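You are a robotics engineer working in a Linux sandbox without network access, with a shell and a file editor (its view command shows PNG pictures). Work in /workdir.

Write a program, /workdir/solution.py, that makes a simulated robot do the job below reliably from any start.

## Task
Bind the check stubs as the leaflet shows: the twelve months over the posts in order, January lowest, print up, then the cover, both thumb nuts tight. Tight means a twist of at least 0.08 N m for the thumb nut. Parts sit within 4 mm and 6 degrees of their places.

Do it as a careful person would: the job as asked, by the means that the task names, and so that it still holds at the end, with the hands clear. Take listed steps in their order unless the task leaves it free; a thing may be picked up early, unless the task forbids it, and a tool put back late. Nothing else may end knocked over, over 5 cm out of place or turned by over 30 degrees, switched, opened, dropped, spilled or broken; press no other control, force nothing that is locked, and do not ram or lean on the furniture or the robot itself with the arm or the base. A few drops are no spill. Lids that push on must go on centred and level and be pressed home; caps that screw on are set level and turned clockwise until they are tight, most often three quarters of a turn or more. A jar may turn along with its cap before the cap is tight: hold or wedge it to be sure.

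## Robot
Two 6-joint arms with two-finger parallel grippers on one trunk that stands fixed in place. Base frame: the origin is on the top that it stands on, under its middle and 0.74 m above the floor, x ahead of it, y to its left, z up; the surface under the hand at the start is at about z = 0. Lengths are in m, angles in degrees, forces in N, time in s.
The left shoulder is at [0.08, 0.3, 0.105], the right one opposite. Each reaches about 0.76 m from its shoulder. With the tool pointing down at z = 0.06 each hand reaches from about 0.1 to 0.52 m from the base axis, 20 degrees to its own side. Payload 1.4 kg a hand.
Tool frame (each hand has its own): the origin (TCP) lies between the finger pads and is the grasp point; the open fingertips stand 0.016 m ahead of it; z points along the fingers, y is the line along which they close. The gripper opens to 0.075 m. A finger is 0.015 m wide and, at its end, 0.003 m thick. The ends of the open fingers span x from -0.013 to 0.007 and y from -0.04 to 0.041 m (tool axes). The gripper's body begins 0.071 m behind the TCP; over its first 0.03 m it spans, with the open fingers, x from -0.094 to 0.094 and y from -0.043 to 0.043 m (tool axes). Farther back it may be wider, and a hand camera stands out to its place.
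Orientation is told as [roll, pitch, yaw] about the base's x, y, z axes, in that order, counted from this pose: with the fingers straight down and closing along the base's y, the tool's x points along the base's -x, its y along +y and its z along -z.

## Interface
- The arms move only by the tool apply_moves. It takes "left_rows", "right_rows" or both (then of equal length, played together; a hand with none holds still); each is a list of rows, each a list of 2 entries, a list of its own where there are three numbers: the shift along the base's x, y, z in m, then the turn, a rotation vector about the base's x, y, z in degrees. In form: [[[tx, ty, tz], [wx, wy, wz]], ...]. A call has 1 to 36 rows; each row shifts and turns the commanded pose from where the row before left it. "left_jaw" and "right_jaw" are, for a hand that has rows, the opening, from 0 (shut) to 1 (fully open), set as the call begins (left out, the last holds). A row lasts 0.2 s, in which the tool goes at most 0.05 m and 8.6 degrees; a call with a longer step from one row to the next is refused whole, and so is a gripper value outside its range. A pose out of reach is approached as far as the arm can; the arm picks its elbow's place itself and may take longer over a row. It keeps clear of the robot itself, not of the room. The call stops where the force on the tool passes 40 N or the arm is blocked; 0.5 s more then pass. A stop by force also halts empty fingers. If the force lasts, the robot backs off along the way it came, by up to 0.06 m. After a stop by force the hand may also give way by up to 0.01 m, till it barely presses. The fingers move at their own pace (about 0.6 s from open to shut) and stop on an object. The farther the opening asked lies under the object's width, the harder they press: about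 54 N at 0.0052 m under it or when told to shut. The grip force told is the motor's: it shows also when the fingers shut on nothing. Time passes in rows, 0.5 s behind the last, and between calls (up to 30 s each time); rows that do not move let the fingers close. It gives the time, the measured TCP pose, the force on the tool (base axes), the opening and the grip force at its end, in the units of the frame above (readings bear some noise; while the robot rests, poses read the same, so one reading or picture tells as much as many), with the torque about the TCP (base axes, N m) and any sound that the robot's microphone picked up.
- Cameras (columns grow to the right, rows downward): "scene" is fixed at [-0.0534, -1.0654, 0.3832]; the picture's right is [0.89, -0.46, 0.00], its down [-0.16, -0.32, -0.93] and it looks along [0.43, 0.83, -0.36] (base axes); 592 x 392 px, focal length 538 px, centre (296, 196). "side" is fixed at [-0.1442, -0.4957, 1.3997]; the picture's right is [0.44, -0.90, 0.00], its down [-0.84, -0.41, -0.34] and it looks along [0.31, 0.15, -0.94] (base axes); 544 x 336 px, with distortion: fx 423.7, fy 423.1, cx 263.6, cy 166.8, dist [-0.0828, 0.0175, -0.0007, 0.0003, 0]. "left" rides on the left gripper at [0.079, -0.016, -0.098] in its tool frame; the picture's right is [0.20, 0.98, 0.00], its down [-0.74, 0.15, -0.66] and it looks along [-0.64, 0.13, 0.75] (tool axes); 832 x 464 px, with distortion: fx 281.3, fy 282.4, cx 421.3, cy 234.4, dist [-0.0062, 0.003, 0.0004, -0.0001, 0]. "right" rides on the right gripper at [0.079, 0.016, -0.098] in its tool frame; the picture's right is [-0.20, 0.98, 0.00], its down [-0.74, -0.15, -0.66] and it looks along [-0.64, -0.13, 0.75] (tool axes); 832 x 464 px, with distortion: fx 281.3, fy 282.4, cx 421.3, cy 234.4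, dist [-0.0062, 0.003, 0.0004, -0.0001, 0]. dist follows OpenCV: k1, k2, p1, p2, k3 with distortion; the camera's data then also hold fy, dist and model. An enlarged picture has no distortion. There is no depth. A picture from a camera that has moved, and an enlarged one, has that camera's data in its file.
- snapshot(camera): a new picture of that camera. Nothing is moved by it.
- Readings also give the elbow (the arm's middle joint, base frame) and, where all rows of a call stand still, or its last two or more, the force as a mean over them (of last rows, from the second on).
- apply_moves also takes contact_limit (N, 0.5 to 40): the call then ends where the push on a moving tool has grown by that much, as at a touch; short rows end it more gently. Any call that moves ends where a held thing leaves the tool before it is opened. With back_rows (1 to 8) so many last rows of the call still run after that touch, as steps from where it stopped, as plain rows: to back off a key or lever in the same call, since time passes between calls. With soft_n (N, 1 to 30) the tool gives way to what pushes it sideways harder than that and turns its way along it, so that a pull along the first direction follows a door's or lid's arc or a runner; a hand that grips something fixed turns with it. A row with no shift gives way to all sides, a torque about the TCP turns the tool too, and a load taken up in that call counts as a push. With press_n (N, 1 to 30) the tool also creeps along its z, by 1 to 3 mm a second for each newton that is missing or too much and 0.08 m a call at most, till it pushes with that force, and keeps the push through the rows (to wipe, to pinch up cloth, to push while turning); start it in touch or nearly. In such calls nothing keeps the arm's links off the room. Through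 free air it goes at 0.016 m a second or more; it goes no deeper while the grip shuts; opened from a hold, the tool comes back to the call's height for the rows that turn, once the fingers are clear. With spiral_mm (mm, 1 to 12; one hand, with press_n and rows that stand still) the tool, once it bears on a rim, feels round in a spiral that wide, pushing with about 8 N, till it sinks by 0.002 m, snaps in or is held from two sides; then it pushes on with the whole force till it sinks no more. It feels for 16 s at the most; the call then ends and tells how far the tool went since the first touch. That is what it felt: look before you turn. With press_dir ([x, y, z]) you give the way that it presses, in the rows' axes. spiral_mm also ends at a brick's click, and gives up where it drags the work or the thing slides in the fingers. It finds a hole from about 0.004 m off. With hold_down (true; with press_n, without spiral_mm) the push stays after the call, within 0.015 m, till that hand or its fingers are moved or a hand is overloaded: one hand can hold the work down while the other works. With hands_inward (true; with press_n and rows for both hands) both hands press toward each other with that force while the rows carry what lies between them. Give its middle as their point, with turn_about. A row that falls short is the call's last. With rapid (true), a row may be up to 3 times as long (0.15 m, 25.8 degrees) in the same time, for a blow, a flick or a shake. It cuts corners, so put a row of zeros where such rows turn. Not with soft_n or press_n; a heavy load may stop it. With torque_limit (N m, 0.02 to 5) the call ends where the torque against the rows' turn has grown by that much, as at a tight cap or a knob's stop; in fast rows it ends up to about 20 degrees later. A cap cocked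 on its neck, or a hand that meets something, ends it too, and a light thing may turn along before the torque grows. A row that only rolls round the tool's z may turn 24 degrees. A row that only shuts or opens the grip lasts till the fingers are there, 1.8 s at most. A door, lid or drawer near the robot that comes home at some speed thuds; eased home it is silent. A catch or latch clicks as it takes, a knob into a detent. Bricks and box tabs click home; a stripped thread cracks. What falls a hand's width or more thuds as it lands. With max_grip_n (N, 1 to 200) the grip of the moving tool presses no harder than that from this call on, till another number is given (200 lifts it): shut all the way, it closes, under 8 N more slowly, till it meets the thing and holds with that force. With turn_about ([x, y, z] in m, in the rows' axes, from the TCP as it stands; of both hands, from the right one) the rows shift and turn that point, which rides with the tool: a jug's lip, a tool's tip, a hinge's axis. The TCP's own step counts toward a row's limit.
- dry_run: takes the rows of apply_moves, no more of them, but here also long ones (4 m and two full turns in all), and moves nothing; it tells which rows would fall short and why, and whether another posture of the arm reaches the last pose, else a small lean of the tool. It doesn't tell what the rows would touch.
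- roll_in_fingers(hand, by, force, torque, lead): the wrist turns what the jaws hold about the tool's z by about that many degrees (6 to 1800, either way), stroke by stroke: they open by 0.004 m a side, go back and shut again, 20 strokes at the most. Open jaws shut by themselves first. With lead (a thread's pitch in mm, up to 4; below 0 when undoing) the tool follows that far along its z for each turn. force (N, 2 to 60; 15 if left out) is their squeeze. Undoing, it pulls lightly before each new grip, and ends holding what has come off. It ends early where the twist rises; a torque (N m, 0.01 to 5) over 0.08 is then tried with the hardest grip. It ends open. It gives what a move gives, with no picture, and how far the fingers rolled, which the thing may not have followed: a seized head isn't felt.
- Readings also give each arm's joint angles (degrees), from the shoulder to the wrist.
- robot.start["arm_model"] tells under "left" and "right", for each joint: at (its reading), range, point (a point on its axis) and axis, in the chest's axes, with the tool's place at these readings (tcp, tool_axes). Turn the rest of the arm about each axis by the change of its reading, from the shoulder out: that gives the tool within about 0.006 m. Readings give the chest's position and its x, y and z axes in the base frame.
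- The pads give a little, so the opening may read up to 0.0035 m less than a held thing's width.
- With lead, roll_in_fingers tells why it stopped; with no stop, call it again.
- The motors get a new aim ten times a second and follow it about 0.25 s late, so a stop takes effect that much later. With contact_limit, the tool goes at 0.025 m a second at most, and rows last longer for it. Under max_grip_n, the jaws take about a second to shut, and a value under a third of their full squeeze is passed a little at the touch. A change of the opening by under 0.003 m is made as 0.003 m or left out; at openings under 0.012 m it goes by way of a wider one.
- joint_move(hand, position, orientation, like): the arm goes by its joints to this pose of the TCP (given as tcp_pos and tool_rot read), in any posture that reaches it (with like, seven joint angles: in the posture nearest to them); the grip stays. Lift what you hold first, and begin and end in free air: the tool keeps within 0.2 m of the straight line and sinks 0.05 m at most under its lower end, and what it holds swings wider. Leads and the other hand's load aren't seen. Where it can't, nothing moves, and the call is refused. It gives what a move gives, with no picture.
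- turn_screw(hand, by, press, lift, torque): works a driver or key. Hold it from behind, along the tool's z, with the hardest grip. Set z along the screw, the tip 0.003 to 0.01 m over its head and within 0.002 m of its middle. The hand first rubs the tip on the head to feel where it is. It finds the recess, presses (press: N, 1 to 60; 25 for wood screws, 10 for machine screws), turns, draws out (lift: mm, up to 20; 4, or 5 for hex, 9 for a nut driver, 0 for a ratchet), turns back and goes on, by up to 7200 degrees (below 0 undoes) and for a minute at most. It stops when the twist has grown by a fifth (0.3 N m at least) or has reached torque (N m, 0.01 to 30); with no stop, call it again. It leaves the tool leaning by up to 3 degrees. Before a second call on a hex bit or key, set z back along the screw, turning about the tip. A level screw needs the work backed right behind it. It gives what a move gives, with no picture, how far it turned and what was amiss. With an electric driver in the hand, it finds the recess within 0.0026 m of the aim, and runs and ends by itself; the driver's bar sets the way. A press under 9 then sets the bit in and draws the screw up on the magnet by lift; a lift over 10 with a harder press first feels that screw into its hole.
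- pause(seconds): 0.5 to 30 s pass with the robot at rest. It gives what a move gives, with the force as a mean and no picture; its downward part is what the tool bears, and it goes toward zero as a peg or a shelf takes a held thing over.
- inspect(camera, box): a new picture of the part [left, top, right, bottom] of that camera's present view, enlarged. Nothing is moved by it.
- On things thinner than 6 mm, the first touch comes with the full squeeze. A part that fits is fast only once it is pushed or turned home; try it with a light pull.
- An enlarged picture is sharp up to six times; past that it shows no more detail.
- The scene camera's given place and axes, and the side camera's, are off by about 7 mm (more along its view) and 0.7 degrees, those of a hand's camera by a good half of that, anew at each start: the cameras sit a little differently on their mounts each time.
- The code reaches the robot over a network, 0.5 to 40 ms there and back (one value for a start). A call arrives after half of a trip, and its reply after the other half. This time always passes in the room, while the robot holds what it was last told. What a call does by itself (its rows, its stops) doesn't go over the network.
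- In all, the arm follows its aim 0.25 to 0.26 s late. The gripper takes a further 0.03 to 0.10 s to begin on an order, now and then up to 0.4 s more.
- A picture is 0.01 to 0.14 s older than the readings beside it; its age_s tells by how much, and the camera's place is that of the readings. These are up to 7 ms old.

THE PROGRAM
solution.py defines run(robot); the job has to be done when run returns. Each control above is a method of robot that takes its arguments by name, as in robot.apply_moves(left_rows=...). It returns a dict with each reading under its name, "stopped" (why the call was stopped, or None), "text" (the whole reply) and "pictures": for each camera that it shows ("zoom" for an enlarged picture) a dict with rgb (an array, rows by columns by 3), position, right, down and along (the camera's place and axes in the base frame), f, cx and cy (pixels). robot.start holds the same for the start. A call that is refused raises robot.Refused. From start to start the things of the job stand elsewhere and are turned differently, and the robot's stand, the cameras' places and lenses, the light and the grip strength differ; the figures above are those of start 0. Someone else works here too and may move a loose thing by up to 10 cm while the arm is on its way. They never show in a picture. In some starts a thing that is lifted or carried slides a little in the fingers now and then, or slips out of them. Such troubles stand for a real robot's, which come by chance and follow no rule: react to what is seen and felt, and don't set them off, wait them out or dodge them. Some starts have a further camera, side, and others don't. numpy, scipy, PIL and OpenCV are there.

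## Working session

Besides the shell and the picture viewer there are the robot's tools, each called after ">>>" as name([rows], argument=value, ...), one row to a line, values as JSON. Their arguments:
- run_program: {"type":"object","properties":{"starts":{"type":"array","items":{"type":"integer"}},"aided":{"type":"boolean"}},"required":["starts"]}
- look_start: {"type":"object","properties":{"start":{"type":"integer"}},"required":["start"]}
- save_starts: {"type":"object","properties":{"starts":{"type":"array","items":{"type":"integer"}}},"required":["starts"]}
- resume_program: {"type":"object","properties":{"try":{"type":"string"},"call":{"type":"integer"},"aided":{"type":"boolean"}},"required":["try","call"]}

Start 0 reads:
clock: 0.0
left_tcp_pos: [0.3982, 0.2973, 0.113]
left_tool_rot: [-0.1, 1.1, 0.0]
left_wrist_force: [0.6, -0.2, 0.4]
left_torque: [0.03, -0.05, 0.04]
left_width: 0.0749
left_grasp_force: 0.1
left_joint angles: [0.3, 25.7, 0.0, 75.8, 79.5, 89.9, 0.4]
left_elbow: [0.195, 0.299, 0.3429]
right_tcp_pos: [0.398, -0.2973, 0.1203]
right_tool_rot: [0.2, 1.6, 0.0]
right_wrist_force: [-0.4, 0.6, -0.4]
right_torque: [-0.03, -0.02, 0.02]
right_width: 0.0749
right_grasp_force: 0.1
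right_joint angles: [0.3, 26.3, 0.0, 73.5, 81.8, 89.8, 0.3]
right_elbow: [0.1969, -0.299, 0.342]
chest position: [-0.0, 0.0, 0.1049]
chest axes: [[1.0, 0.0, 0.0], [0.0, 1.0, 0.0], [0.0, 0.0, 1.0]]
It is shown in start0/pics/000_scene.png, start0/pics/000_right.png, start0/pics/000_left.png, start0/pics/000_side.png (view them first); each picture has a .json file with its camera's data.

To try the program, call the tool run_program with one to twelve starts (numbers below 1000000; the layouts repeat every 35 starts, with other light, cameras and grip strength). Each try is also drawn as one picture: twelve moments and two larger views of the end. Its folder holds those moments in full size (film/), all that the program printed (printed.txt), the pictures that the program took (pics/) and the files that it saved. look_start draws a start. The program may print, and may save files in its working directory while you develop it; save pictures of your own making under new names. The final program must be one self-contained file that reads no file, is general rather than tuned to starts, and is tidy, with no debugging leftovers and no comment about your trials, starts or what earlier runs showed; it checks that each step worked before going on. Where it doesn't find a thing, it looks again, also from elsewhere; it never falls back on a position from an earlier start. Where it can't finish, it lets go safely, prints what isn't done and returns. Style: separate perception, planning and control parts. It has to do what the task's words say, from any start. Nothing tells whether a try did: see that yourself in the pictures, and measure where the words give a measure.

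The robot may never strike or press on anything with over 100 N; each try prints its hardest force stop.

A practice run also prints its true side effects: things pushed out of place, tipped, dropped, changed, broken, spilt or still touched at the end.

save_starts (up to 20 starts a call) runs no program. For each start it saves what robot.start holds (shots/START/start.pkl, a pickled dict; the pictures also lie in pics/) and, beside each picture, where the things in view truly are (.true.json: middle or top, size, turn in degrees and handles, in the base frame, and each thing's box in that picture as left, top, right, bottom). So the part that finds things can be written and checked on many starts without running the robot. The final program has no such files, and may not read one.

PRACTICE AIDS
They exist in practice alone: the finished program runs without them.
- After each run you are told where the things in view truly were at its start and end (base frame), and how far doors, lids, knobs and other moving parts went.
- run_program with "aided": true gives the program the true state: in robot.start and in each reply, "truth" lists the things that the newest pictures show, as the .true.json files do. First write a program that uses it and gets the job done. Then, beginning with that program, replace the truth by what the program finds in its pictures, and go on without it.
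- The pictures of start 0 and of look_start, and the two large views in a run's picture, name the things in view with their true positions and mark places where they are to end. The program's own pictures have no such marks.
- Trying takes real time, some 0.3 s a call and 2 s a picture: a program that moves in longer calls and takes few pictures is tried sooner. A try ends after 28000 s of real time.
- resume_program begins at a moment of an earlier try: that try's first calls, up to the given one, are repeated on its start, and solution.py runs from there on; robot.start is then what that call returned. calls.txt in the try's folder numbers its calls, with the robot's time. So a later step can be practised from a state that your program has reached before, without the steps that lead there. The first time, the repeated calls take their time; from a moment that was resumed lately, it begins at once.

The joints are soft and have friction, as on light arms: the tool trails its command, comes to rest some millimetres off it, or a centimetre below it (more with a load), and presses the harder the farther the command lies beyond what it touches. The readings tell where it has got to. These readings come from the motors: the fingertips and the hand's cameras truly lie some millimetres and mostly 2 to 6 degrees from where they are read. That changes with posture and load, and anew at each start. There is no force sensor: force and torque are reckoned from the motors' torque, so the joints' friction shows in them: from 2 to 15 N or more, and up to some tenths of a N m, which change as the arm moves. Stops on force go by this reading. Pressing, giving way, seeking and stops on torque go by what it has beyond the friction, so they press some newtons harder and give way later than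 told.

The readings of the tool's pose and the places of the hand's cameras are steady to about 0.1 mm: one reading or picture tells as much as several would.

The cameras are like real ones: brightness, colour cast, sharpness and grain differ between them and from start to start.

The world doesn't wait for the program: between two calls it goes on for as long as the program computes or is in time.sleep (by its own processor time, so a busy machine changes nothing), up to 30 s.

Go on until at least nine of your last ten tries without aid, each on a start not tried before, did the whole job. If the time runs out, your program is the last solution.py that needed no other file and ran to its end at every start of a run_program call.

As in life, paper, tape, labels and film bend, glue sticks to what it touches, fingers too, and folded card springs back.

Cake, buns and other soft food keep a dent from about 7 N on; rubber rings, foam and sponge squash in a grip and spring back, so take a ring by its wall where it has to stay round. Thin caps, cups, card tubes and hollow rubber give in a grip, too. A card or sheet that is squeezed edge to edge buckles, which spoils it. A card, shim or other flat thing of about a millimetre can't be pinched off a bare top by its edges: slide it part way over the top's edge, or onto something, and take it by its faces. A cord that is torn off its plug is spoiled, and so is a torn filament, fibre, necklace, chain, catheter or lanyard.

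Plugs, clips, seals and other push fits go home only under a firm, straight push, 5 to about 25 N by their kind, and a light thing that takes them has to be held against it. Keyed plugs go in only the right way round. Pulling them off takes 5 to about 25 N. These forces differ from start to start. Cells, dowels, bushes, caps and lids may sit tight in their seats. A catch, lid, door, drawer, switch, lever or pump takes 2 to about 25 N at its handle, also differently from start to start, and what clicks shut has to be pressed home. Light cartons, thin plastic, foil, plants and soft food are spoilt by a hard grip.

```bash
cd /workdir; ls -laR . | head -50; cat start0/pics/*.json; nproc; free -g; python3 -c "import cv2, scipy, numpy; print(cv2.__version__, scipy.__version__, numpy.__version__)"
```

```text
.:
total 16
drwxr-xr-x  4 agent agent 4096 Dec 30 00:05 .
drwxr-xr-x 22 root  root  4096 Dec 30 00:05 ..
drwxr-xr-x  2 agent agent 4096 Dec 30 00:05 pics
drwxr-xr-x  3 agent agent 4096 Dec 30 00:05 start0

./pics:
total 8
drwxr-xr-x 2 agent agent 4096 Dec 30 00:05 .
drwxr-xr-x 4 agent agent 4096 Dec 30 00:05 ..

./start0:
total 12
drwxr-xr-x 3 agent agent 4096 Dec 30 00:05 .
drwxr-xr-x 4 agent agent 4096 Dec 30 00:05 ..
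drwxr-xr-x 2 agent agent 4096 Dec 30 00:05 pics

./start0/pics:
total 1708
drwxr-xr-x 2 agent agent   4096 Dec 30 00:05 .
drwxr-xr-x 3 agent agent   4096 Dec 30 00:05 ..
-rw-r--r-- 1 agent agent    274 Jan  1  1970 000_left.json
-rw-r--r-- 1 agent agent 486723 Jan  1  1970 000_left.png
-rw-r--r-- 1 agent agent    276 Jan  1  1970 000_right.json
-rw-r--r-- 1 agent agent 497620 Jan  1  1970 000_right.png
-rw-r--r-- 1 agent agent    198 Jan  1  1970 000_scene.json
-rw-r--r-- 1 agent agent 395970 Jan  1  1970 000_scene.png
-rw-r--r-- 1 agent agent    276 Jan  1  1970 000_side.json
-rw-r--r-- 1 agent agent 338979 Jan  1  1970 000_side.png
{"position": [0.3214, 0.2811, 0.2123], "right": [-0.2038, 0.979, 0.002], "down": [0.7512, 0.1551, 0.6415], "along": [0.6278, 0.1322, -0.7671], "f": 281.3, "cx": 421.3, "cy": 234.4, "fy": 282.4, "dist": [-0.0062, 0.003, 0.0004, -0.0001, 0], "model": "radial", "age_s": 0.118}{"position": [0.3217, -0.281, 0.2208], "right": [0.2029, 0.9792, -0.0028], "down": [0.7569, -0.155, 0.6348], "along": [0.6213, -0.131, -0.7726], "f": 281.3, "cx": 421.3, "cy": 234.4, "fy": 282.4, "dist": [-0.0062, 0.003, 0.0004, -0.0001, 0], "model": "radial", "age_s": 0.112}{"position": [-0.0534, -1.0654, 0.3832], "right": [0.89, -0.4559, 0.0], "down": [-0.1648, -0.3218, -0.9324], "along": [0.4251, 0.8298, -0.3616], "f": 538.5, "cx": 296.0, "cy": 196.0, "age_s": 0.112}{"position": [-0.1442, -0.4957, 1.3997], "right": [0.4421, -0.897, 0.0], "down": [-0.842, -0.415, -0.3447], "along": [0.3092, 0.1524, -0.9387], "f": 423.7, "cx": 263.6, "cy": 166.8, "fy": 423.1, "dist": [-0.0828, 0.0175, -0.0007, 0.0003, 0], "model": "radial", "age_s": 0.124}2
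               total        used        free      shared  buff/cache   available
Mem:               3           0           3           0           0           3
Swap:              0           0           0
4.12.0 1.16.1 2.3.5
```

View /workdir/start0/pics/000_scene.png

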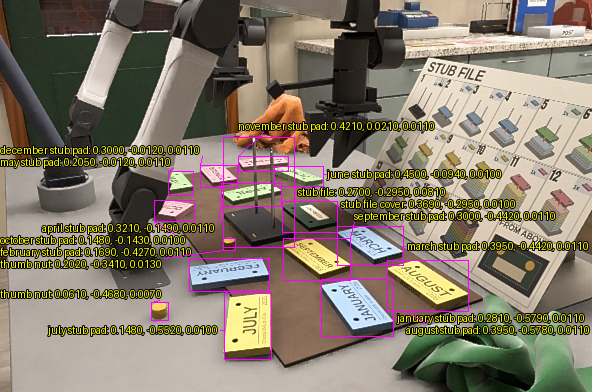

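View /workdir/start0/pics/000_right.png

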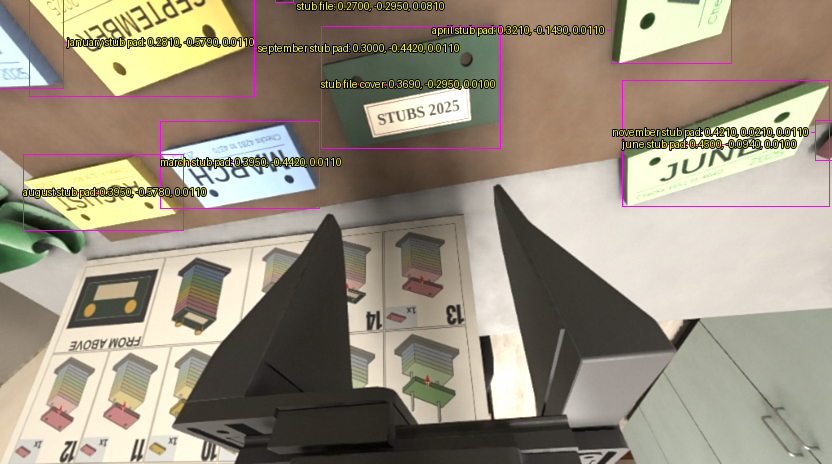

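View /workdir/start0/pics/000_left.png

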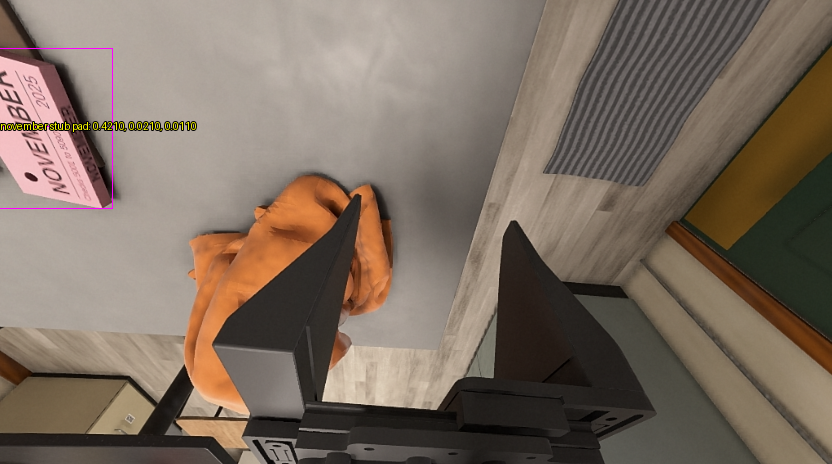

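View /workdir/start0/pics/000_side.png

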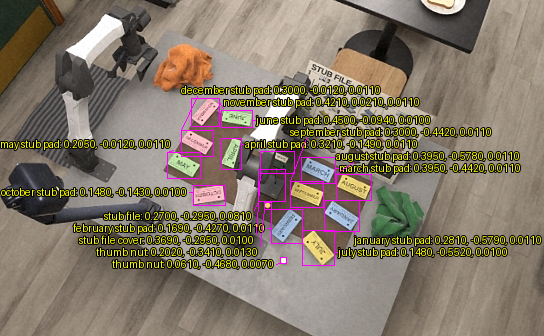

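>>> save_starts(starts=[0,1,2,3,4,5,6,7,8,9,10,11,12,13,14,15,16,17,18,19])

```text
shots/0: start.pkl, pics/000_scene.true.json, pics/000_right.true.json, pics/000_left.true.json, pics/000_side.true.json
shots/1: start.pkl, pics/000_scene.true.json, pics/000_right.true.json, pics/000_left.true.json, pics/000_side.true.json
shots/2: start.pkl, pics/000_scene.true.json, pics/000_right.true.json, pics/000_left.true.json, pics/000_side.true.json
shots/3: start.pkl, pics/000_scene.true.json, pics/000_right.true.json, pics/000_left.true.json, pics/000_side.true.json
shots/4: start.pkl, pics/000_scene.true.json, pics/000_right.true.json, pics/000_left.true.json, pics/000_side.true.json
shots/5: start.pkl, pics/000_scene.true.json, pics/000_right.true.json, pics/000_left.true.json, pics/000_side.true.json
shots/6: start.pkl, pics/000_scene.true.json, pics/000_right.true.json, pics/000_left.true.json, pics/000_side.true.json
shots/7: start.pkl, pics/000_scene.true.json, pics/000_right.true.json, pics/000_left.true.json, pics/000_side.true.json
shots/8: start.pkl, pics/000_scene.true.json, pics/000_right.true.json, pics/000_left.true.json, pics/000_side.true.json
shots/9: start.pkl, pics/000_scene.true.json, pics/000_right.true.json, pics/000_left.true.json, pics/000_side.true.json
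shots/10: start.pkl, pics/000_scene.true.json, pics/000_right.true.json, pics/000_left.true.json, pics/000_side.true.json
shots/11: start.pkl, pics/000_scene.true.json, pics/000_right.true.json, pics/000_left.true.json, pics/000_side.true.json
shots/12: start.pkl, pics/000_scene.true.json, pics/000_right.true.json, pics/000_left.true.json, pics/000_side.true.json
shots/13: start.pkl, pics/000_scene.true.json, pics/000_right.true.json, pics/000_left.true.json, pics/000_side.true.json
shots/14: start.pkl, pics/000_scene.true.json, pics/000_right.true.json, pics/000_left.true.json, pics/000_side.true.json
shots/15: start.pkl, pics/000_scene.true.json, pics/000_right.true.json, pics/000_left.true.json, pics/000_side.true.json
shots/16: start.pkl, pics/000_scene.true.json, pics/000_right.true.json, pics/000_left.true.json, pics/000_side.true.json
shots/17: start.pkl, pics/000_scene.true.json, pics/000_right.true.json, pics/000_left.true.json, pics/000_side.true.json
shots/18: start.pkl, pics/000_scene.true.json, pics/000_right.true.json, pics/000_left.true.json, pics/000_side.true.json
shots/19: start.pkl, pics/000_scene.true.json, pics/000_right.true.json, pics/000_left.true.json, pics/000_side.true.json
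```

>>> look_start(start=1)

```text
clock: 0.0
left_tcp_pos: [0.3984, 0.2969, 0.114]
left_tool_rot: [-0.2, 1.0, 0.0]
left_wrist_force: [-0.1, 0.0, 0.6]
left_torque: [0.0, -0.03, -0.02]
left_width: 0.0749
left_grasp_force: 0.1
left_joint angles: [0.4, 25.8, 0.0, 75.6, 79.6, 89.8, 0.4]
left_elbow: [0.1949, 0.2989, 0.3431]
right_tcp_pos: [0.398, -0.2976, 0.1195]
right_tool_rot: [0.3, 1.7, 0.8]
right_wrist_force: [-0.7, 0.0, -0.8]
right_torque: [0.02, -0.02, 0.01]
right_width: 0.0749
right_grasp_force: 0.0
right_joint angles: [0.3, 26.5, 0.0, 73.4, 81.9, 89.7, -0.4]
right_elbow: [0.1979, -0.299, 0.3409]
chest position: [0.0001, -0.0001, 0.105]
chest axes: [[1.0, 0.0, 0.0], [0.0, 1.0, 0.0], [0.0, 0.0, 1.0]]
pictures: runs/002_start1/pics/000_scene.png, runs/002_start1/pics/000_right.png, runs/002_start1/pics/000_left.png, runs/002_start1/pics/000_side.png
```

>>> save_starts(starts=[20,21,22,23,24,25,26,27,28,29,30,31,32,33,34])

```text
shots/20: start.pkl, pics/000_scene.true.json, pics/000_right.true.json, pics/000_left.true.json, pics/000_side.true.json
shots/21: start.pkl, pics/000_scene.true.json, pics/000_right.true.json, pics/000_left.true.json, pics/000_side.true.json
shots/22: start.pkl, pics/000_scene.true.json, pics/000_right.true.json, pics/000_left.true.json, pics/000_side.true.json
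shots/23: start.pkl, pics/000_scene.true.json, pics/000_right.true.json, pics/000_left.true.json, pics/000_side.true.json
shots/24: start.pkl, pics/000_scene.true.json, pics/000_right.true.json, pics/000_left.true.json, pics/000_side.true.json
shots/25: start.pkl, pics/000_scene.true.json, pics/000_right.true.json, pics/000_left.true.json, pics/000_side.true.json
shots/26: start.pkl, pics/000_scene.true.json, pics/000_right.true.json, pics/000_left.true.json, pics/000_side.true.json
shots/27: start.pkl, pics/000_scene.true.json, pics/000_right.true.json, pics/000_left.true.json, pics/000_side.true.json
shots/28: start.pkl, pics/000_scene.true.json, pics/000_right.true.json, pics/000_left.true.json, pics/000_side.true.json
shots/29: start.pkl, pics/000_scene.true.json, pics/000_right.true.json, pics/000_left.true.json, pics/000_side.true.json
shots/30: start.pkl, pics/000_scene.true.json, pics/000_right.true.json, pics/000_left.true.json, pics/000_side.true.json
shots/31: start.pkl, pics/000_scene.true.json, pics/000_right.true.json, pics/000_left.true.json, pics/000_side.true.json
shots/32: start.pkl, pics/000_scene.true.json, pics/000_right.true.json, pics/000_left.true.json, pics/000_side.true.json
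shots/33: start.pkl, pics/000_scene.true.json, pics/000_right.true.json, pics/000_left.true.json, pics/000_side.true.json
shots/34: start.pkl, pics/000_scene.true.json, pics/000_right.true.json, pics/000_left.true.json, pics/000_side.true.json
```

```bash
cd /workdir; ls shots/0 shots/0/pics; cat shots/0/pics/000_scene.true.json; echo; python3 -c "
import pickle
s=pickle.load(open('shots/0/start.pkl','rb'))
for k,v in s.items():
    if k=='pictures':
        for c,p in v.items(): print(c,{a:(b if a!='rgb' else b.shape) for a,b in p.items()})
    else: print(k,':',v)
"
```

```text
shots/0:
pics
start.pkl

shots/0/pics:
000_left.json
000_left.png
000_left.true.json
000_right.json
000_right.png
000_right.true.json
000_scene.json
000_scene.png
000_scene.true.json
000_side.json
000_side.png
000_side.true.json
{"time_s": 0.0, "things": [{"name": "stub file", "centre": [0.27, -0.295, 0.081], "size": [0.13, 0.075, 0.149], "yaw": -90.0, "tilt": 0, "foot_top_z": [0.006, 0.155], "box": [223, 137, 294, 247]}, {"name": "january stub pad", "centre": [0.281, -0.579, 0.011], "size": [0.105, 0.052, 0.01], "yaw": 81.0, "tilt": 0, "foot_top_z": [0.006, 0.016], "box": [321, 279, 393, 336]}, {"name": "february stub pad", "centre": [0.169, -0.427, 0.011], "size": [0.105, 0.052, 0.01], "yaw": 168.0, "tilt": 0, "foot_top_z": [0.006, 0.016], "box": [189, 258, 269, 291]}, {"name": "march stub pad", "centre": [0.395, -0.442, 0.011], "size": [0.105, 0.052, 0.01], "yaw": -90.0, "tilt": 0, "foot_top_z": [0.006, 0.016], "box": [337, 226, 403, 265]}, {"name": "april stub pad", "centre": [0.321, -0.149, 0.011], "size": [0.105, 0.052, 0.01], "yaw": -175.0, "tilt": 0, "foot_top_z": [0.006, 0.016], "box": [221, 183, 281, 206]}, {"name": "may stub pad", "centre": [0.205, -0.012, 0.011], "size": [0.105, 0.052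, 0.01], "yaw": -92.0, "tilt": 0, "foot_top_z": [0.006, 0.016], "box": [168, 171, 193, 195]}, {"name": "june stub pad", "centre": [0.45, -0.094, 0.01], "size": [0.105, 0.052, 0.01], "yaw": 106.0, "tilt": 8, "foot_top_z": [0.0, 0.021], "box": [274, 166, 323, 186]}, {"name": "july stub pad", "centre": [0.148, -0.552, 0.01], "size": [0.105, 0.052, 0.01], "yaw": 65.0, "tilt": 7, "foot_top_z": [0.0, 0.02], "box": [224, 293, 271, 359]}, {"name": "august stub pad", "centre": [0.395, -0.578, 0.011], "size": [0.105, 0.052, 0.01], "yaw": -90.0, "tilt": 0, "foot_top_z": [0.006, 0.016], "box": [387, 260, 468, 311]}, {"name": "september stub pad", "centre": [0.3, -0.442, 0.011], "size": [0.105, 0.052, 0.01], "yaw": -86.0, "tilt": 0, "foot_top_z": [0.006, 0.016], "box": [283, 238, 350, 280]}, {"name": "october stub pad", "centre": [0.148, -0.143, 0.01], "size": [0.105, 0.052, 0.01], "yaw": 124.0, "tilt": 6, "foot_top_z": [0.0, 0.021], "box": [154, 200, 194, 221]}, {"name": "november stub pad", "centre": [0.421, 0.021, 0.011], "size": [0.105, 0.052, 0.01], "yaw": 170.0, "tilt": 0, "foot_top_z": [0.006, 0.016], "box": [238, 156, 288, 171]}, {"name": "december stub pad", "centre": [0.3, -0.012, 0.011], "size": [0.105, 0.052, 0.01], "yaw": -93.0, "tilt": 0, "foot_top_z": [0.006, 0.016], "box": [200, 165, 237, 187]}, {"name": "stub file cover", "centre": [0.369, -0.295, 0.01], "size": [0.109, 0.054, 0.008], "yaw": 89.0, "tilt": 0, "foot_top_z": [0.006, 0.014], "box": [282, 201, 337, 232]}, {"name": "thumb nut", "centre": [0.202, -0.341, 0.013], "size": [0.019, 0.019, 0.013], "yaw": -61.0, "tilt": 0, "foot_top_z": [0.006, 0.019], "box": [223, 238, 235, 250]}, {"name": "thumb nut", "centre": [0.061, -0.468, 0.007], "size": [0.019, 0.019, 0.013], "yaw": 63.0, "tilt": 0, "foot_top_z": [0.0, 0.013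], "box": [151, 302, 168, 320]}]}
stopped : None
text : clock: 0.0
left_tcp_pos: [0.3982, 0.2973, 0.113]
left_tool_rot: [-0.1, 1.1, 0.0]
left_wrist_force: [0.6, -0.2, 0.4]
left_torque: [0.03, -0.05, 0.04]
left_width: 0.0749
left_grasp_force: 0.1
left_joint angles: [0.3, 25.7, 0.0, 75.8, 79.5, 89.9, 0.4]
left_elbow: [0.195, 0.299, 0.3429]
right_tcp_pos: [0.398, -0.2973, 0.1203]
right_tool_rot: [0.2, 1.6, 0.0]
right_wrist_force: [-0.4, 0.6, -0.4]
right_torque: [-0.03, -0.02, 0.02]
right_width: 0.0749
right_grasp_force: 0.1
right_joint angles: [0.3, 26.3, 0.0, 73.5, 81.8, 89.8, 0.3]
right_elbow: [0.1969, -0.299, 0.342]
chest position: [-0.0, 0.0, 0.1049]
chest axes: [[1.0, 0.0, 0.0], [0.0, 1.0, 0.0], [0.0, 0.0, 1.0]]
clock : 0.0
left_tcp_pos : [0.3982, 0.2973, 0.113]
left_tool_rot : [-0.1, 1.1, 0.0]
left_wrist_force : [0.6, -0.2, 0.4]
left_torque : [0.03, -0.05, 0.04]
left_width : 0.0749
left_grasp_force : 0.1
left_joint angles : [0.3, 25.7, 0.0, 75.8, 79.5, 89.9, 0.4]
left_elbow : [0.195, 0.299, 0.3429]
right_tcp_pos : [0.398, -0.2973, 0.1203]
right_tool_rot : [0.2, 1.6, 0.0]
right_wrist_force : [-0.4, 0.6, -0.4]
right_torque : [-0.03, -0.02, 0.02]
right_width : 0.0749
right_grasp_force : 0.1
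right_joint angles : [0.3, 26.3, 0.0, 73.5, 81.8, 89.8, 0.3]
right_elbow : [0.1969, -0.299, 0.342]
chest position : [-0.0, 0.0, 0.1049]
chest axes : [[1.0, 0.0, 0.0], [0.0, 1.0, 0.0], [0.0, 0.0, 1.0]]
scene {'position': array([-0.0534, -1.0654,  0.3832]), 'right': array([ 0.89  , -0.4559,  0.    ]), 'down': array([-0.1648, -0.3218, -0.9324]), 'along': array([ 0.4251,  0.8298, -0.3616]), 'f': 538.5, 'cx': 296.0, 'cy': 196.0, 'age_s': 0.112, 'rgb': (392, 592, 3)}
right {'position': array([ 0.3217, -0.281 ,  0.2208]), 'right': array([ 0.2029,  0.9792, -0.0028]), 'down': array([ 0.7569, -0.155 ,  0.6348]), 'along': array([ 0.6213, -0.131 , -0.7726]), 'f': 281.3, 'cx': 421.3, 'cy': 234.4, 'fy': 282.4, 'dist': array([-0.0062,  0.003 ,  0.0004, -0.0001,  0.    ]), 'model': 'radial', 'age_s': 0.112, 'rgb': (464, 832, 3)}
left {'position': array([0.3214, 0.2811, 0.2123]), 'right': array([-0.2038,  0.979 ,  0.002 ]), 'down': array([0.7512, 0.1551, 0.6415]), 'along': array([ 0.6278,  0.1322, -0.7671]), 'f': 281.3, 'cx': 421.3, 'cy': 234.4, 'fy': 282.4, 'dist': array([-0.0062,  0.003 ,  0.0004, -0.0001,  0.    ]), 'model': 'radial', 'age_s': 0.118, 'rgb': (464, 832, 3)}
side {'position': array([-0.1442, -0.4957,  1.3997]), 'right': array([ 0.4421, -0.897 ,  0.    ]), 'down': array([-0.842 , -0.415 , -0.3447]), 'along': array([ 0.3092,  0.1524, -0.9387]), 'f': 423.7, 'cx': 263.6, 'cy': 166.8, 'fy': 423.1, 'dist': array([-0.0828,  0.0175, -0.0007,  0.0003,  0.    ]), 'model': 'radial', 'age_s': 0.124, 'rgb': (336, 544, 3)}
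arm_model : {'left': {'at': [0.35, 25.74, 0.0, 75.79, 79.54, 89.87, 0.35], 'range': [[-148.0, 173.0], [-88.0, 118.0], [0.0, 0.0], [2.0, 175.0], [-88.0, 88.0], [2.0, 178.0], [-118.0, 118.0]], 'point': [[0.06, 0.3, -0.0409], [0.08, 0.2999, 0.0], [0.08, 0.2999, 0.0], [0.1947, 0.2992, 0.2378], [0.4467, 0.2976, 0.2477], [0.4848, 0.2974, 0.1729], [0.4447, 0.2976, 0.1384]], 'axis': [[0.0, 0.0, -1.0], [0.006, 1.0, 0.0], [0.0, 0.0, 0.0], [0.006, 1.0, 0.0], [0.006, 1.0, 0.0], [0.9998, -0.006, -0.0186], [0.0187, 0.0022, 0.9998]], 'slides': [False, False, False, False, False, False, False], 'tcp': [0.3982, 0.2973, 0.0082], 'tool_axes': [[-0.9998, -0.0001, 0.0187], [-0.0001, 1.0, -0.0022], [-0.0187, -0.0022, -0.9998]]}, 'right': {'at': [0.31, 26.27, 0.0, 73.48, 81.82, 89.82, 0.33], 'range': [[-148.0, 173.0], [-88.0, 118.0], [0.0, 0.0], [2.0, 175.0], [-88.0, 88.0], [2.0, 178.0], [-118.0, 118.0]], 'point': [[0.06, -0.3, -0.0409], [0.08, -0.2999, 0.0], [0.08, -0.2999, 0.0], [0.1969, -0.2992, 0.2368], [0.4485, -0.2979, 0.2544], [0.4859, -0.2977, 0.1794], [0.4455, -0.2978, 0.1452]], 'axis': [[0.0, 0.0, 1.0], [-0.0054, 1.0, 0.0], [0.0, 0.0, 0.0], [-0.0054, 1.0, 0.0], [-0.0054, 1.0, 0.0], [-0.9996, -0.0054, 0.0273], [-0.0273, 0.003, -0.9996]], 'slides': [False, False, False, False, False, False, False], 'tcp': [0.3979, -0.2974, 0.0154], 'tool_axes': [[-0.9996, 0.0004, 0.0273], [0.0005, 1.0, 0.003], [-0.0273, 0.003, -0.9996]]}}
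```

```bash
cd /workdir; mkdir -p dev; cat > dev/layouts.py <<'E'
import json,glob,pickle,os
import numpy as np
def truth(s):
    d={}
    for f in glob.glob(f'shots/{s}/pics/*.true.json'):
        for t in json.load(open(f))['things']:
            k=t['name']
            if k=='thumb nut': k='nut %.3f'%t['centre'][0]+'%.3f'%t['centre'][1]
            d[k]=t
    return d
if __name__=='__main__':
  for s in range(35):
    d=truth(s)
    st=pickle.load(open(f'shots/{s}/start.pkl','rb'))
    f=d.get('stub file')
    c=d.get('stub file cover')
    print(s,len(d),list(st['pictures']),f and (f['centre'],f['size'],f['yaw'],f['foot_top_z']),c and (c['centre'],c['yaw'],c['size']),[d[k]['size'] for k in d if 'january' in k], st['pictures']['right']['f'], st['pictures']['right']['rgb'].shape, st['pictures']['scene']['position'])
E
python3 dev/layouts.py
```

```text
0 16 ['scene', 'right', 'left', 'side'] ([0.27, -0.295, 0.081], [0.13, 0.075, 0.149], -90.0, [0.006, 0.155]) ([0.369, -0.295, 0.01], 89.0, [0.109, 0.054, 0.008]) [[0.105, 0.052, 0.01]] 281.3 (464, 832, 3) [-0.0534 -1.0654  0.3832]
1 16 ['scene', 'right', 'left', 'side'] ([0.32, -0.045, 0.081], [0.13, 0.075, 0.149], -90.0, [0.006, 0.155]) ([0.398, -0.037, 0.01], -92.0, [0.109, 0.054, 0.008]) [[0.105, 0.052, 0.01]] 281.3 (464, 832, 3) [0.2716 0.774  0.5297]
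2 16 ['scene', 'right', 'left', 'side'] ([0.32, -0.145, 0.081], [0.13, 0.075, 0.149], -90.0, [0.006, 0.155]) ([0.445, -0.145, 0.01], -92.0, [0.109, 0.054, 0.008]) [[0.105, 0.052, 0.01]] 281.3 (464, 832, 3) [ 0.1447 -0.9495  0.4113]
3 16 ['scene', 'right', 'left', 'side'] ([0.269, -0.097, 0.081], [0.13, 0.075, 0.149], -89.0, [0.006, 0.155]) ([0.394, -0.094, 0.01], -91.0, [0.109, 0.054, 0.008]) [[0.105, 0.052, 0.01]] 281.3 (464, 832, 3) [-0.5237  1.3058  0.6022]
4 16 ['scene', 'right', 'left', 'side'] ([0.32, -0.095, 0.081], [0.13, 0.075, 0.149], -90.0, [0.006, 0.155]) ([0.441, -0.125, 0.01], -24.0, [0.109, 0.054, 0.008]) [[0.105, 0.052, 0.01]] 281.3 (464, 832, 3) [ 0.0555 -1.2666  0.4136]
5 16 ['scene', 'right', 'left', 'side'] ([0.32, 0.155, 0.081], [0.13, 0.075, 0.149], -90.0, [0.006, 0.155]) ([0.445, 0.155, 0.01], -92.0, [0.109, 0.054, 0.008]) [[0.105, 0.052, 0.01]] 281.3 (464, 832, 3) [-0.2436  1.191   0.5983]
6 16 ['scene', 'right', 'left', 'side'] ([0.32, -0.145, 0.081], [0.13, 0.075, 0.149], -90.0, [0.006, 0.155]) ([0.416, -0.147, 0.01], -101.0, [0.109, 0.054, 0.008]) [[0.105, 0.052, 0.01]] 281.3 (464, 832, 3) [-0.1241 -1.2476  0.4936]
7 16 ['scene', 'right', 'left', 'side'] ([0.32, -0.095, 0.081], [0.13, 0.075, 0.149], -90.0, [0.006, 0.155]) ([0.464, -0.116, 0.01], -79.0, [0.109, 0.054, 0.008]) [[0.105, 0.052, 0.01]] 281.3 (464, 832, 3) [-0.1528 -1.1953  0.3857]
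8 16 ['scene', 'right', 'left', 'side'] ([0.32, -0.045, 0.081], [0.13, 0.075, 0.149], -90.0, [0.006, 0.155]) ([0.449, -0.009, 0.01], 2.0, [0.109, 0.054, 0.008]) [[0.105, 0.052, 0.01]] 281.3 (464, 832, 3) [ 0.0675 -0.8861  0.3104]
9 16 ['scene', 'right', 'left', 'side'] ([0.32, -0.045, 0.081], [0.13, 0.075, 0.149], -90.0, [0.006, 0.155]) ([0.41, -0.048, 0.01], -88.0, [0.109, 0.054, 0.008]) [[0.105, 0.052, 0.01]] 281.3 (464, 832, 3) [-0.4655 -0.9422  0.622 ]
10 16 ['scene', 'right', 'left', 'side'] ([0.31, -0.096, 0.081], [0.13, 0.075, 0.149], -90.0, [0.006, 0.155]) ([0.417, -0.078, 0.01], -70.0, [0.109, 0.054, 0.008]) [[0.105, 0.052, 0.01]] 281.3 (464, 832, 3) [ 0.0288 -0.908   0.3443]
11 16 ['scene', 'right', 'left', 'side'] ([0.32, 0.155, 0.081], [0.13, 0.075, 0.149], -90.0, [0.006, 0.155]) ([0.43, 0.153, 0.01], 8.0, [0.109, 0.054, 0.008]) [[0.105, 0.052, 0.01]] 281.3 (464, 832, 3) [-0.3303  1.1955  0.3755]
12 16 ['scene', 'right', 'left', 'side'] ([0.316, -0.097, 0.081], [0.13, 0.075, 0.149], -91.0, [0.006, 0.155]) ([0.441, -0.099, 0.01], -93.0, [0.109, 0.054, 0.008]) [[0.105, 0.052, 0.01]] 281.3 (464, 832, 3) [-0.4766 -0.9398  0.6554]
13 16 ['scene', 'right', 'left', 'side'] ([0.32, -0.095, 0.081], [0.13, 0.075, 0.149], -90.0, [0.006, 0.155]) ([0.445, -0.095, 0.01], -92.0, [0.109, 0.054, 0.008]) [[0.105, 0.052, 0.01]] 281.3 (464, 832, 3) [-0.1355 -1.5873  0.6506]
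14 16 ['scene', 'right', 'left', 'side'] ([0.32, -0.045, 0.081], [0.13, 0.075, 0.149], -90.0, [0.006, 0.155]) ([0.445, -0.045, 0.01], -92.0, [0.109, 0.054, 0.008]) [[0.105, 0.052, 0.01]] 281.3 (464, 832, 3) [-0.6017 -0.9065  0.4133]
15 16 ['scene', 'right', 'left', 'side'] ([0.283, 0.18, 0.081], [0.13, 0.075, 0.149], 176.0, [0.006, 0.155]) ([0.395, 0.205, 0.01], -92.0, [0.109, 0.054, 0.008]) [[0.105, 0.052, 0.01]] 281.3 (464, 832, 3) [-0.3369  1.6425  0.6167]
16 16 ['scene', 'right', 'left', 'side'] ([0.278, 0.2, 0.081], [0.13, 0.075, 0.149], -97.0, [0.006, 0.155]) ([0.395, 0.205, 0.01], -92.0, [0.109, 0.054, 0.008]) [[0.105, 0.052, 0.01]] 281.3 (464, 832, 3) [-0.1866  0.9081  0.4203]
17 16 ['scene', 'right', 'left', 'side'] ([0.274, 0.205, 0.081], [0.13, 0.075, 0.149], -93.0, [0.006, 0.155]) ([0.395, 0.205, 0.01], -92.0, [0.109, 0.054, 0.008]) [[0.105, 0.052, 0.01]] 281.3 (464, 832, 3) [-0.1097  1.3294  0.4414]
18 16 ['scene', 'right', 'left', 'side'] ([0.32, -0.045, 0.081], [0.13, 0.075, 0.149], -90.0, [0.006, 0.155]) ([0.445, -0.045, 0.01], -92.0, [0.109, 0.054, 0.008]) [[0.105, 0.052, 0.01]] 281.3 (464, 832, 3) [0.8947 0.5486 0.3547]
19 16 ['scene', 'right', 'left', 'side'] ([0.32, -0.145, 0.081], [0.13, 0.075, 0.149], -90.0, [0.006, 0.155]) ([0.436, -0.135, 0.01], -7.0, [0.109, 0.054, 0.008]) [[0.105, 0.052, 0.01]] 281.3 (464, 832, 3) [ 0.1022 -0.9829  0.4667]
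20 16 ['scene', 'right', 'left', 'side'] ([0.27, -0.095, 0.081], [0.13, 0.075, 0.149], -90.0, [0.006, 0.155]) ([0.395, -0.095, 0.01], -92.0, [0.109, 0.054, 0.008]) [[0.105, 0.052, 0.01]] 281.3 (464, 832, 3) [-0.3048  0.5151  0.5152]
21 16 ['scene', 'right', 'left', 'side'] ([0.297, -0.143, 0.081], [0.13, 0.075, 0.149], 149.0, [0.006, 0.155]) ([0.445, -0.145, 0.01], -92.0, [0.109, 0.054, 0.008]) [[0.105, 0.052, 0.01]] 281.3 (464, 832, 3) [-0.2491  0.5142  0.5442]
22 16 ['scene', 'right', 'left', 'side'] ([0.32, 0.155, 0.081], [0.13, 0.075, 0.149], -90.0, [0.006, 0.155]) ([0.442, 0.182, 0.01], -14.0, [0.109, 0.054, 0.008]) [[0.105, 0.052, 0.01]] 281.3 (464, 832, 3) [0.0642 0.985  0.4062]
23 16 ['scene', 'right', 'left', 'side'] ([0.32, 0.155, 0.081], [0.13, 0.075, 0.149], -90.0, [0.006, 0.155]) ([0.462, 0.143, 0.01], 97.0, [0.109, 0.054, 0.008]) [[0.105, 0.052, 0.01]] 281.3 (464, 832, 3) [-0.7487  1.2461  0.7707]
24 16 ['scene', 'right', 'left', 'side'] ([0.32, -0.245, 0.081], [0.13, 0.075, 0.149], -90.0, [0.006, 0.155]) ([0.438, -0.216, 0.01], 30.0, [0.109, 0.054, 0.008]) [[0.105, 0.052, 0.01]] 281.3 (464, 832, 3) [-0.2165 -1.2818  0.5966]
25 16 ['scene', 'right', 'left', 'side'] ([0.32, -0.095, 0.081], [0.13, 0.075, 0.149], -90.0, [0.006, 0.155]) ([0.445, -0.095, 0.01], -92.0, [0.109, 0.054, 0.008]) [[0.105, 0.052, 0.01]] 281.3 (464, 832, 3) [-0.0475 -1.2454  0.3623]
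26 16 ['scene', 'right', 'left', 'side'] ([0.32, -0.045, 0.081], [0.13, 0.075, 0.149], -90.0, [0.006, 0.155]) ([0.445, -0.045, 0.01], -92.0, [0.109, 0.054, 0.008]) [[0.105, 0.052, 0.01]] 281.3 (464, 832, 3) [1.1113 0.8362 0.4346]
27 16 ['scene', 'right', 'left', 'side'] ([0.332, -0.033, 0.081], [0.13, 0.075, 0.149], -86.0, [0.006, 0.155]) ([0.445, -0.045, 0.01], -92.0, [0.109, 0.054, 0.008]) [[0.105, 0.052, 0.01]] 281.3 (464, 832, 3) [-0.036  -1.1747  0.4373]
28 16 ['scene', 'right', 'left', 'side'] ([0.32, -0.095, 0.081], [0.13, 0.075, 0.149], -90.0, [0.006, 0.155]) ([0.445, -0.095, 0.01], -92.0, [0.109, 0.054, 0.008]) [[0.105, 0.052, 0.01]] 281.3 (464, 832, 3) [ 0.0542 -0.8724  0.3578]
29 16 ['scene', 'right', 'left', 'side'] ([0.32, -0.045, 0.081], [0.13, 0.075, 0.149], -90.0, [0.006, 0.155]) ([0.445, -0.045, 0.01], -92.0, [0.109, 0.054, 0.008]) [[0.105, 0.052, 0.01]] 281.3 (464, 832, 3) [ 0.138  -0.8792  0.3221]
30 16 ['scene', 'right', 'left', 'side'] ([0.32, -0.045, 0.081], [0.13, 0.075, 0.149], -90.0, [0.006, 0.155]) ([0.471, -0.027, 0.01], 92.0, [0.109, 0.054, 0.008]) [[0.105, 0.052, 0.01]] 281.3 (464, 832, 3) [-0.1142  0.6535  0.4824]
31 16 ['scene', 'right', 'left', 'side'] ([0.32, 0.155, 0.081], [0.13, 0.075, 0.149], -90.0, [0.006, 0.155]) ([0.462, 0.141, 0.01], -80.0, [0.109, 0.054, 0.008]) [[0.105, 0.052, 0.01]] 281.3 (464, 832, 3) [-0.1877 -0.5973  0.4611]
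32 16 ['scene', 'right', 'left', 'side'] ([0.32, -0.145, 0.081], [0.13, 0.075, 0.149], -90.0, [0.006, 0.155]) ([0.445, -0.145, 0.01], -92.0, [0.109, 0.054, 0.008]) [[0.105, 0.052, 0.01]] 281.3 (464, 832, 3) [-0.0135 -0.9361  0.34  ]
33 16 ['scene', 'right', 'left', 'side'] ([0.32, -0.145, 0.081], [0.13, 0.075, 0.149], -90.0, [0.006, 0.155]) ([0.445, -0.145, 0.01], -92.0, [0.109, 0.054, 0.008]) [[0.105, 0.052, 0.01]] 281.3 (464, 832, 3) [ 0.1564 -0.964   0.3847]
34 16 ['scene', 'right', 'left', 'side'] ([0.32, -0.145, 0.081], [0.13, 0.075, 0.149], -90.0, [0.006, 0.155]) ([0.452, -0.156, 0.01], -106.0, [0.109, 0.054, 0.008]) [[0.105, 0.052, 0.01]] 281.3 (464, 832, 3) [ 0.1681 -0.983   0.3526]
```

View /workdir/shots/0/pics/000_scene.png

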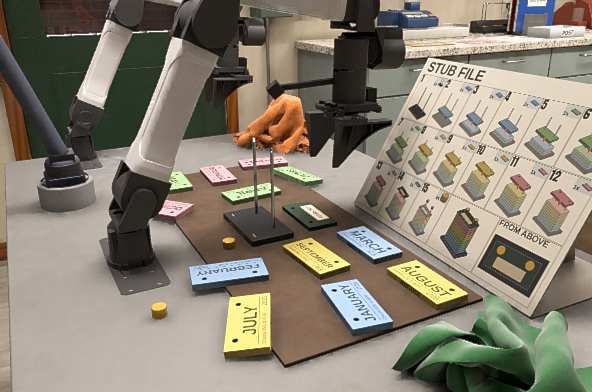

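```bash
cd /workdir; cat > dev/draw_layouts.py <<'E'
import sys; sys.path.insert(0,'dev')
from layouts import truth
import numpy as np, cv2
S=420
def px(x,y): return (int(300-y*S),int(270-x*S))
col={'jan':(230,180,120),'feb':(230,180,120),'mar':(230,180,120),'apr':(120,220,140),'may':(120,220,140),'jun':(120,220,140),'jul':(80,220,240),'aug':(80,220,240),'sep':(80,220,240),'oct':(200,160,240),'nov':(200,160,240),'dec':(200,160,240)}
tiles=[]
for s in range(36):
    im=np.full((300,600,3),255,np.uint8)
    if s<35:
      for k,t in truth(s).items():
        x,y,_=t['centre'];a=np.radians(t['yaw']);L,W=t['size'][:2]
        u=np.array([np.cos(a),np.sin(a)]);v=np.array([-u[1],u[0]])
        P=np.array([px(*(np.array([x,y])+i*L/2*u+j*W/2*v)) for i,j in[(1,1),(1,-1),(-1,-1),(-1,1)]])
        c=col.get(k[:3],(40,40,40) if k=='stub file' else (40,110,40) if 'cover' in k else (0,120,255))
        cv2.fillPoly(im,[P],c)
        cv2.line(im,px(x,y),px(*(np.array([x,y])+v*W/2)),(0,0,255),2)
        if k[:3] in col: cv2.putText(im,k[:3]+('*' if t['tilt'] else ''),(px(x,y)[0]-12,px(x,y)[1]),0,.4,(0,0,0))
    for y in(.3,-.3):
        cv2.circle(im,px(.06,y),15,(0,0,0),1); cv2.circle(im,px(.06,y),int(.5*S),(180,180,180),1)
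    cv2.putText(im,str(s),(5,20),0,.7,(0,0,0),2)
    cv2.rectangle(im,(0,0),(599,299),(0,0,0))
    tiles.append(im)
for k in range(3):
    T=tiles[12*k:12*k+12]
    cv2.imwrite(f'dev/lay{k}.png',np.vstack([np.hstack(T[3*i:3*i+3]) for i in range(4)]))
E
python3 dev/draw_layouts.py
python3 - <<'E'
import cv2,numpy as np
for cam,nm in(('scene','sc'),('side','sd')):
  for k in range(3):
    T=[cv2.resize(cv2.imread(f'/workdir/shots/{min(s,34)}/pics/000_{cam}.png'),(592,380)) for s in range(12*k,12*k+12)]
    cv2.imwrite(f'/workdir/dev/{nm}{k}.png',np.vstack([np.hstack(T[3*i:3*i+3]) for i in range(4)]))
E
```

```text
(no output)
```

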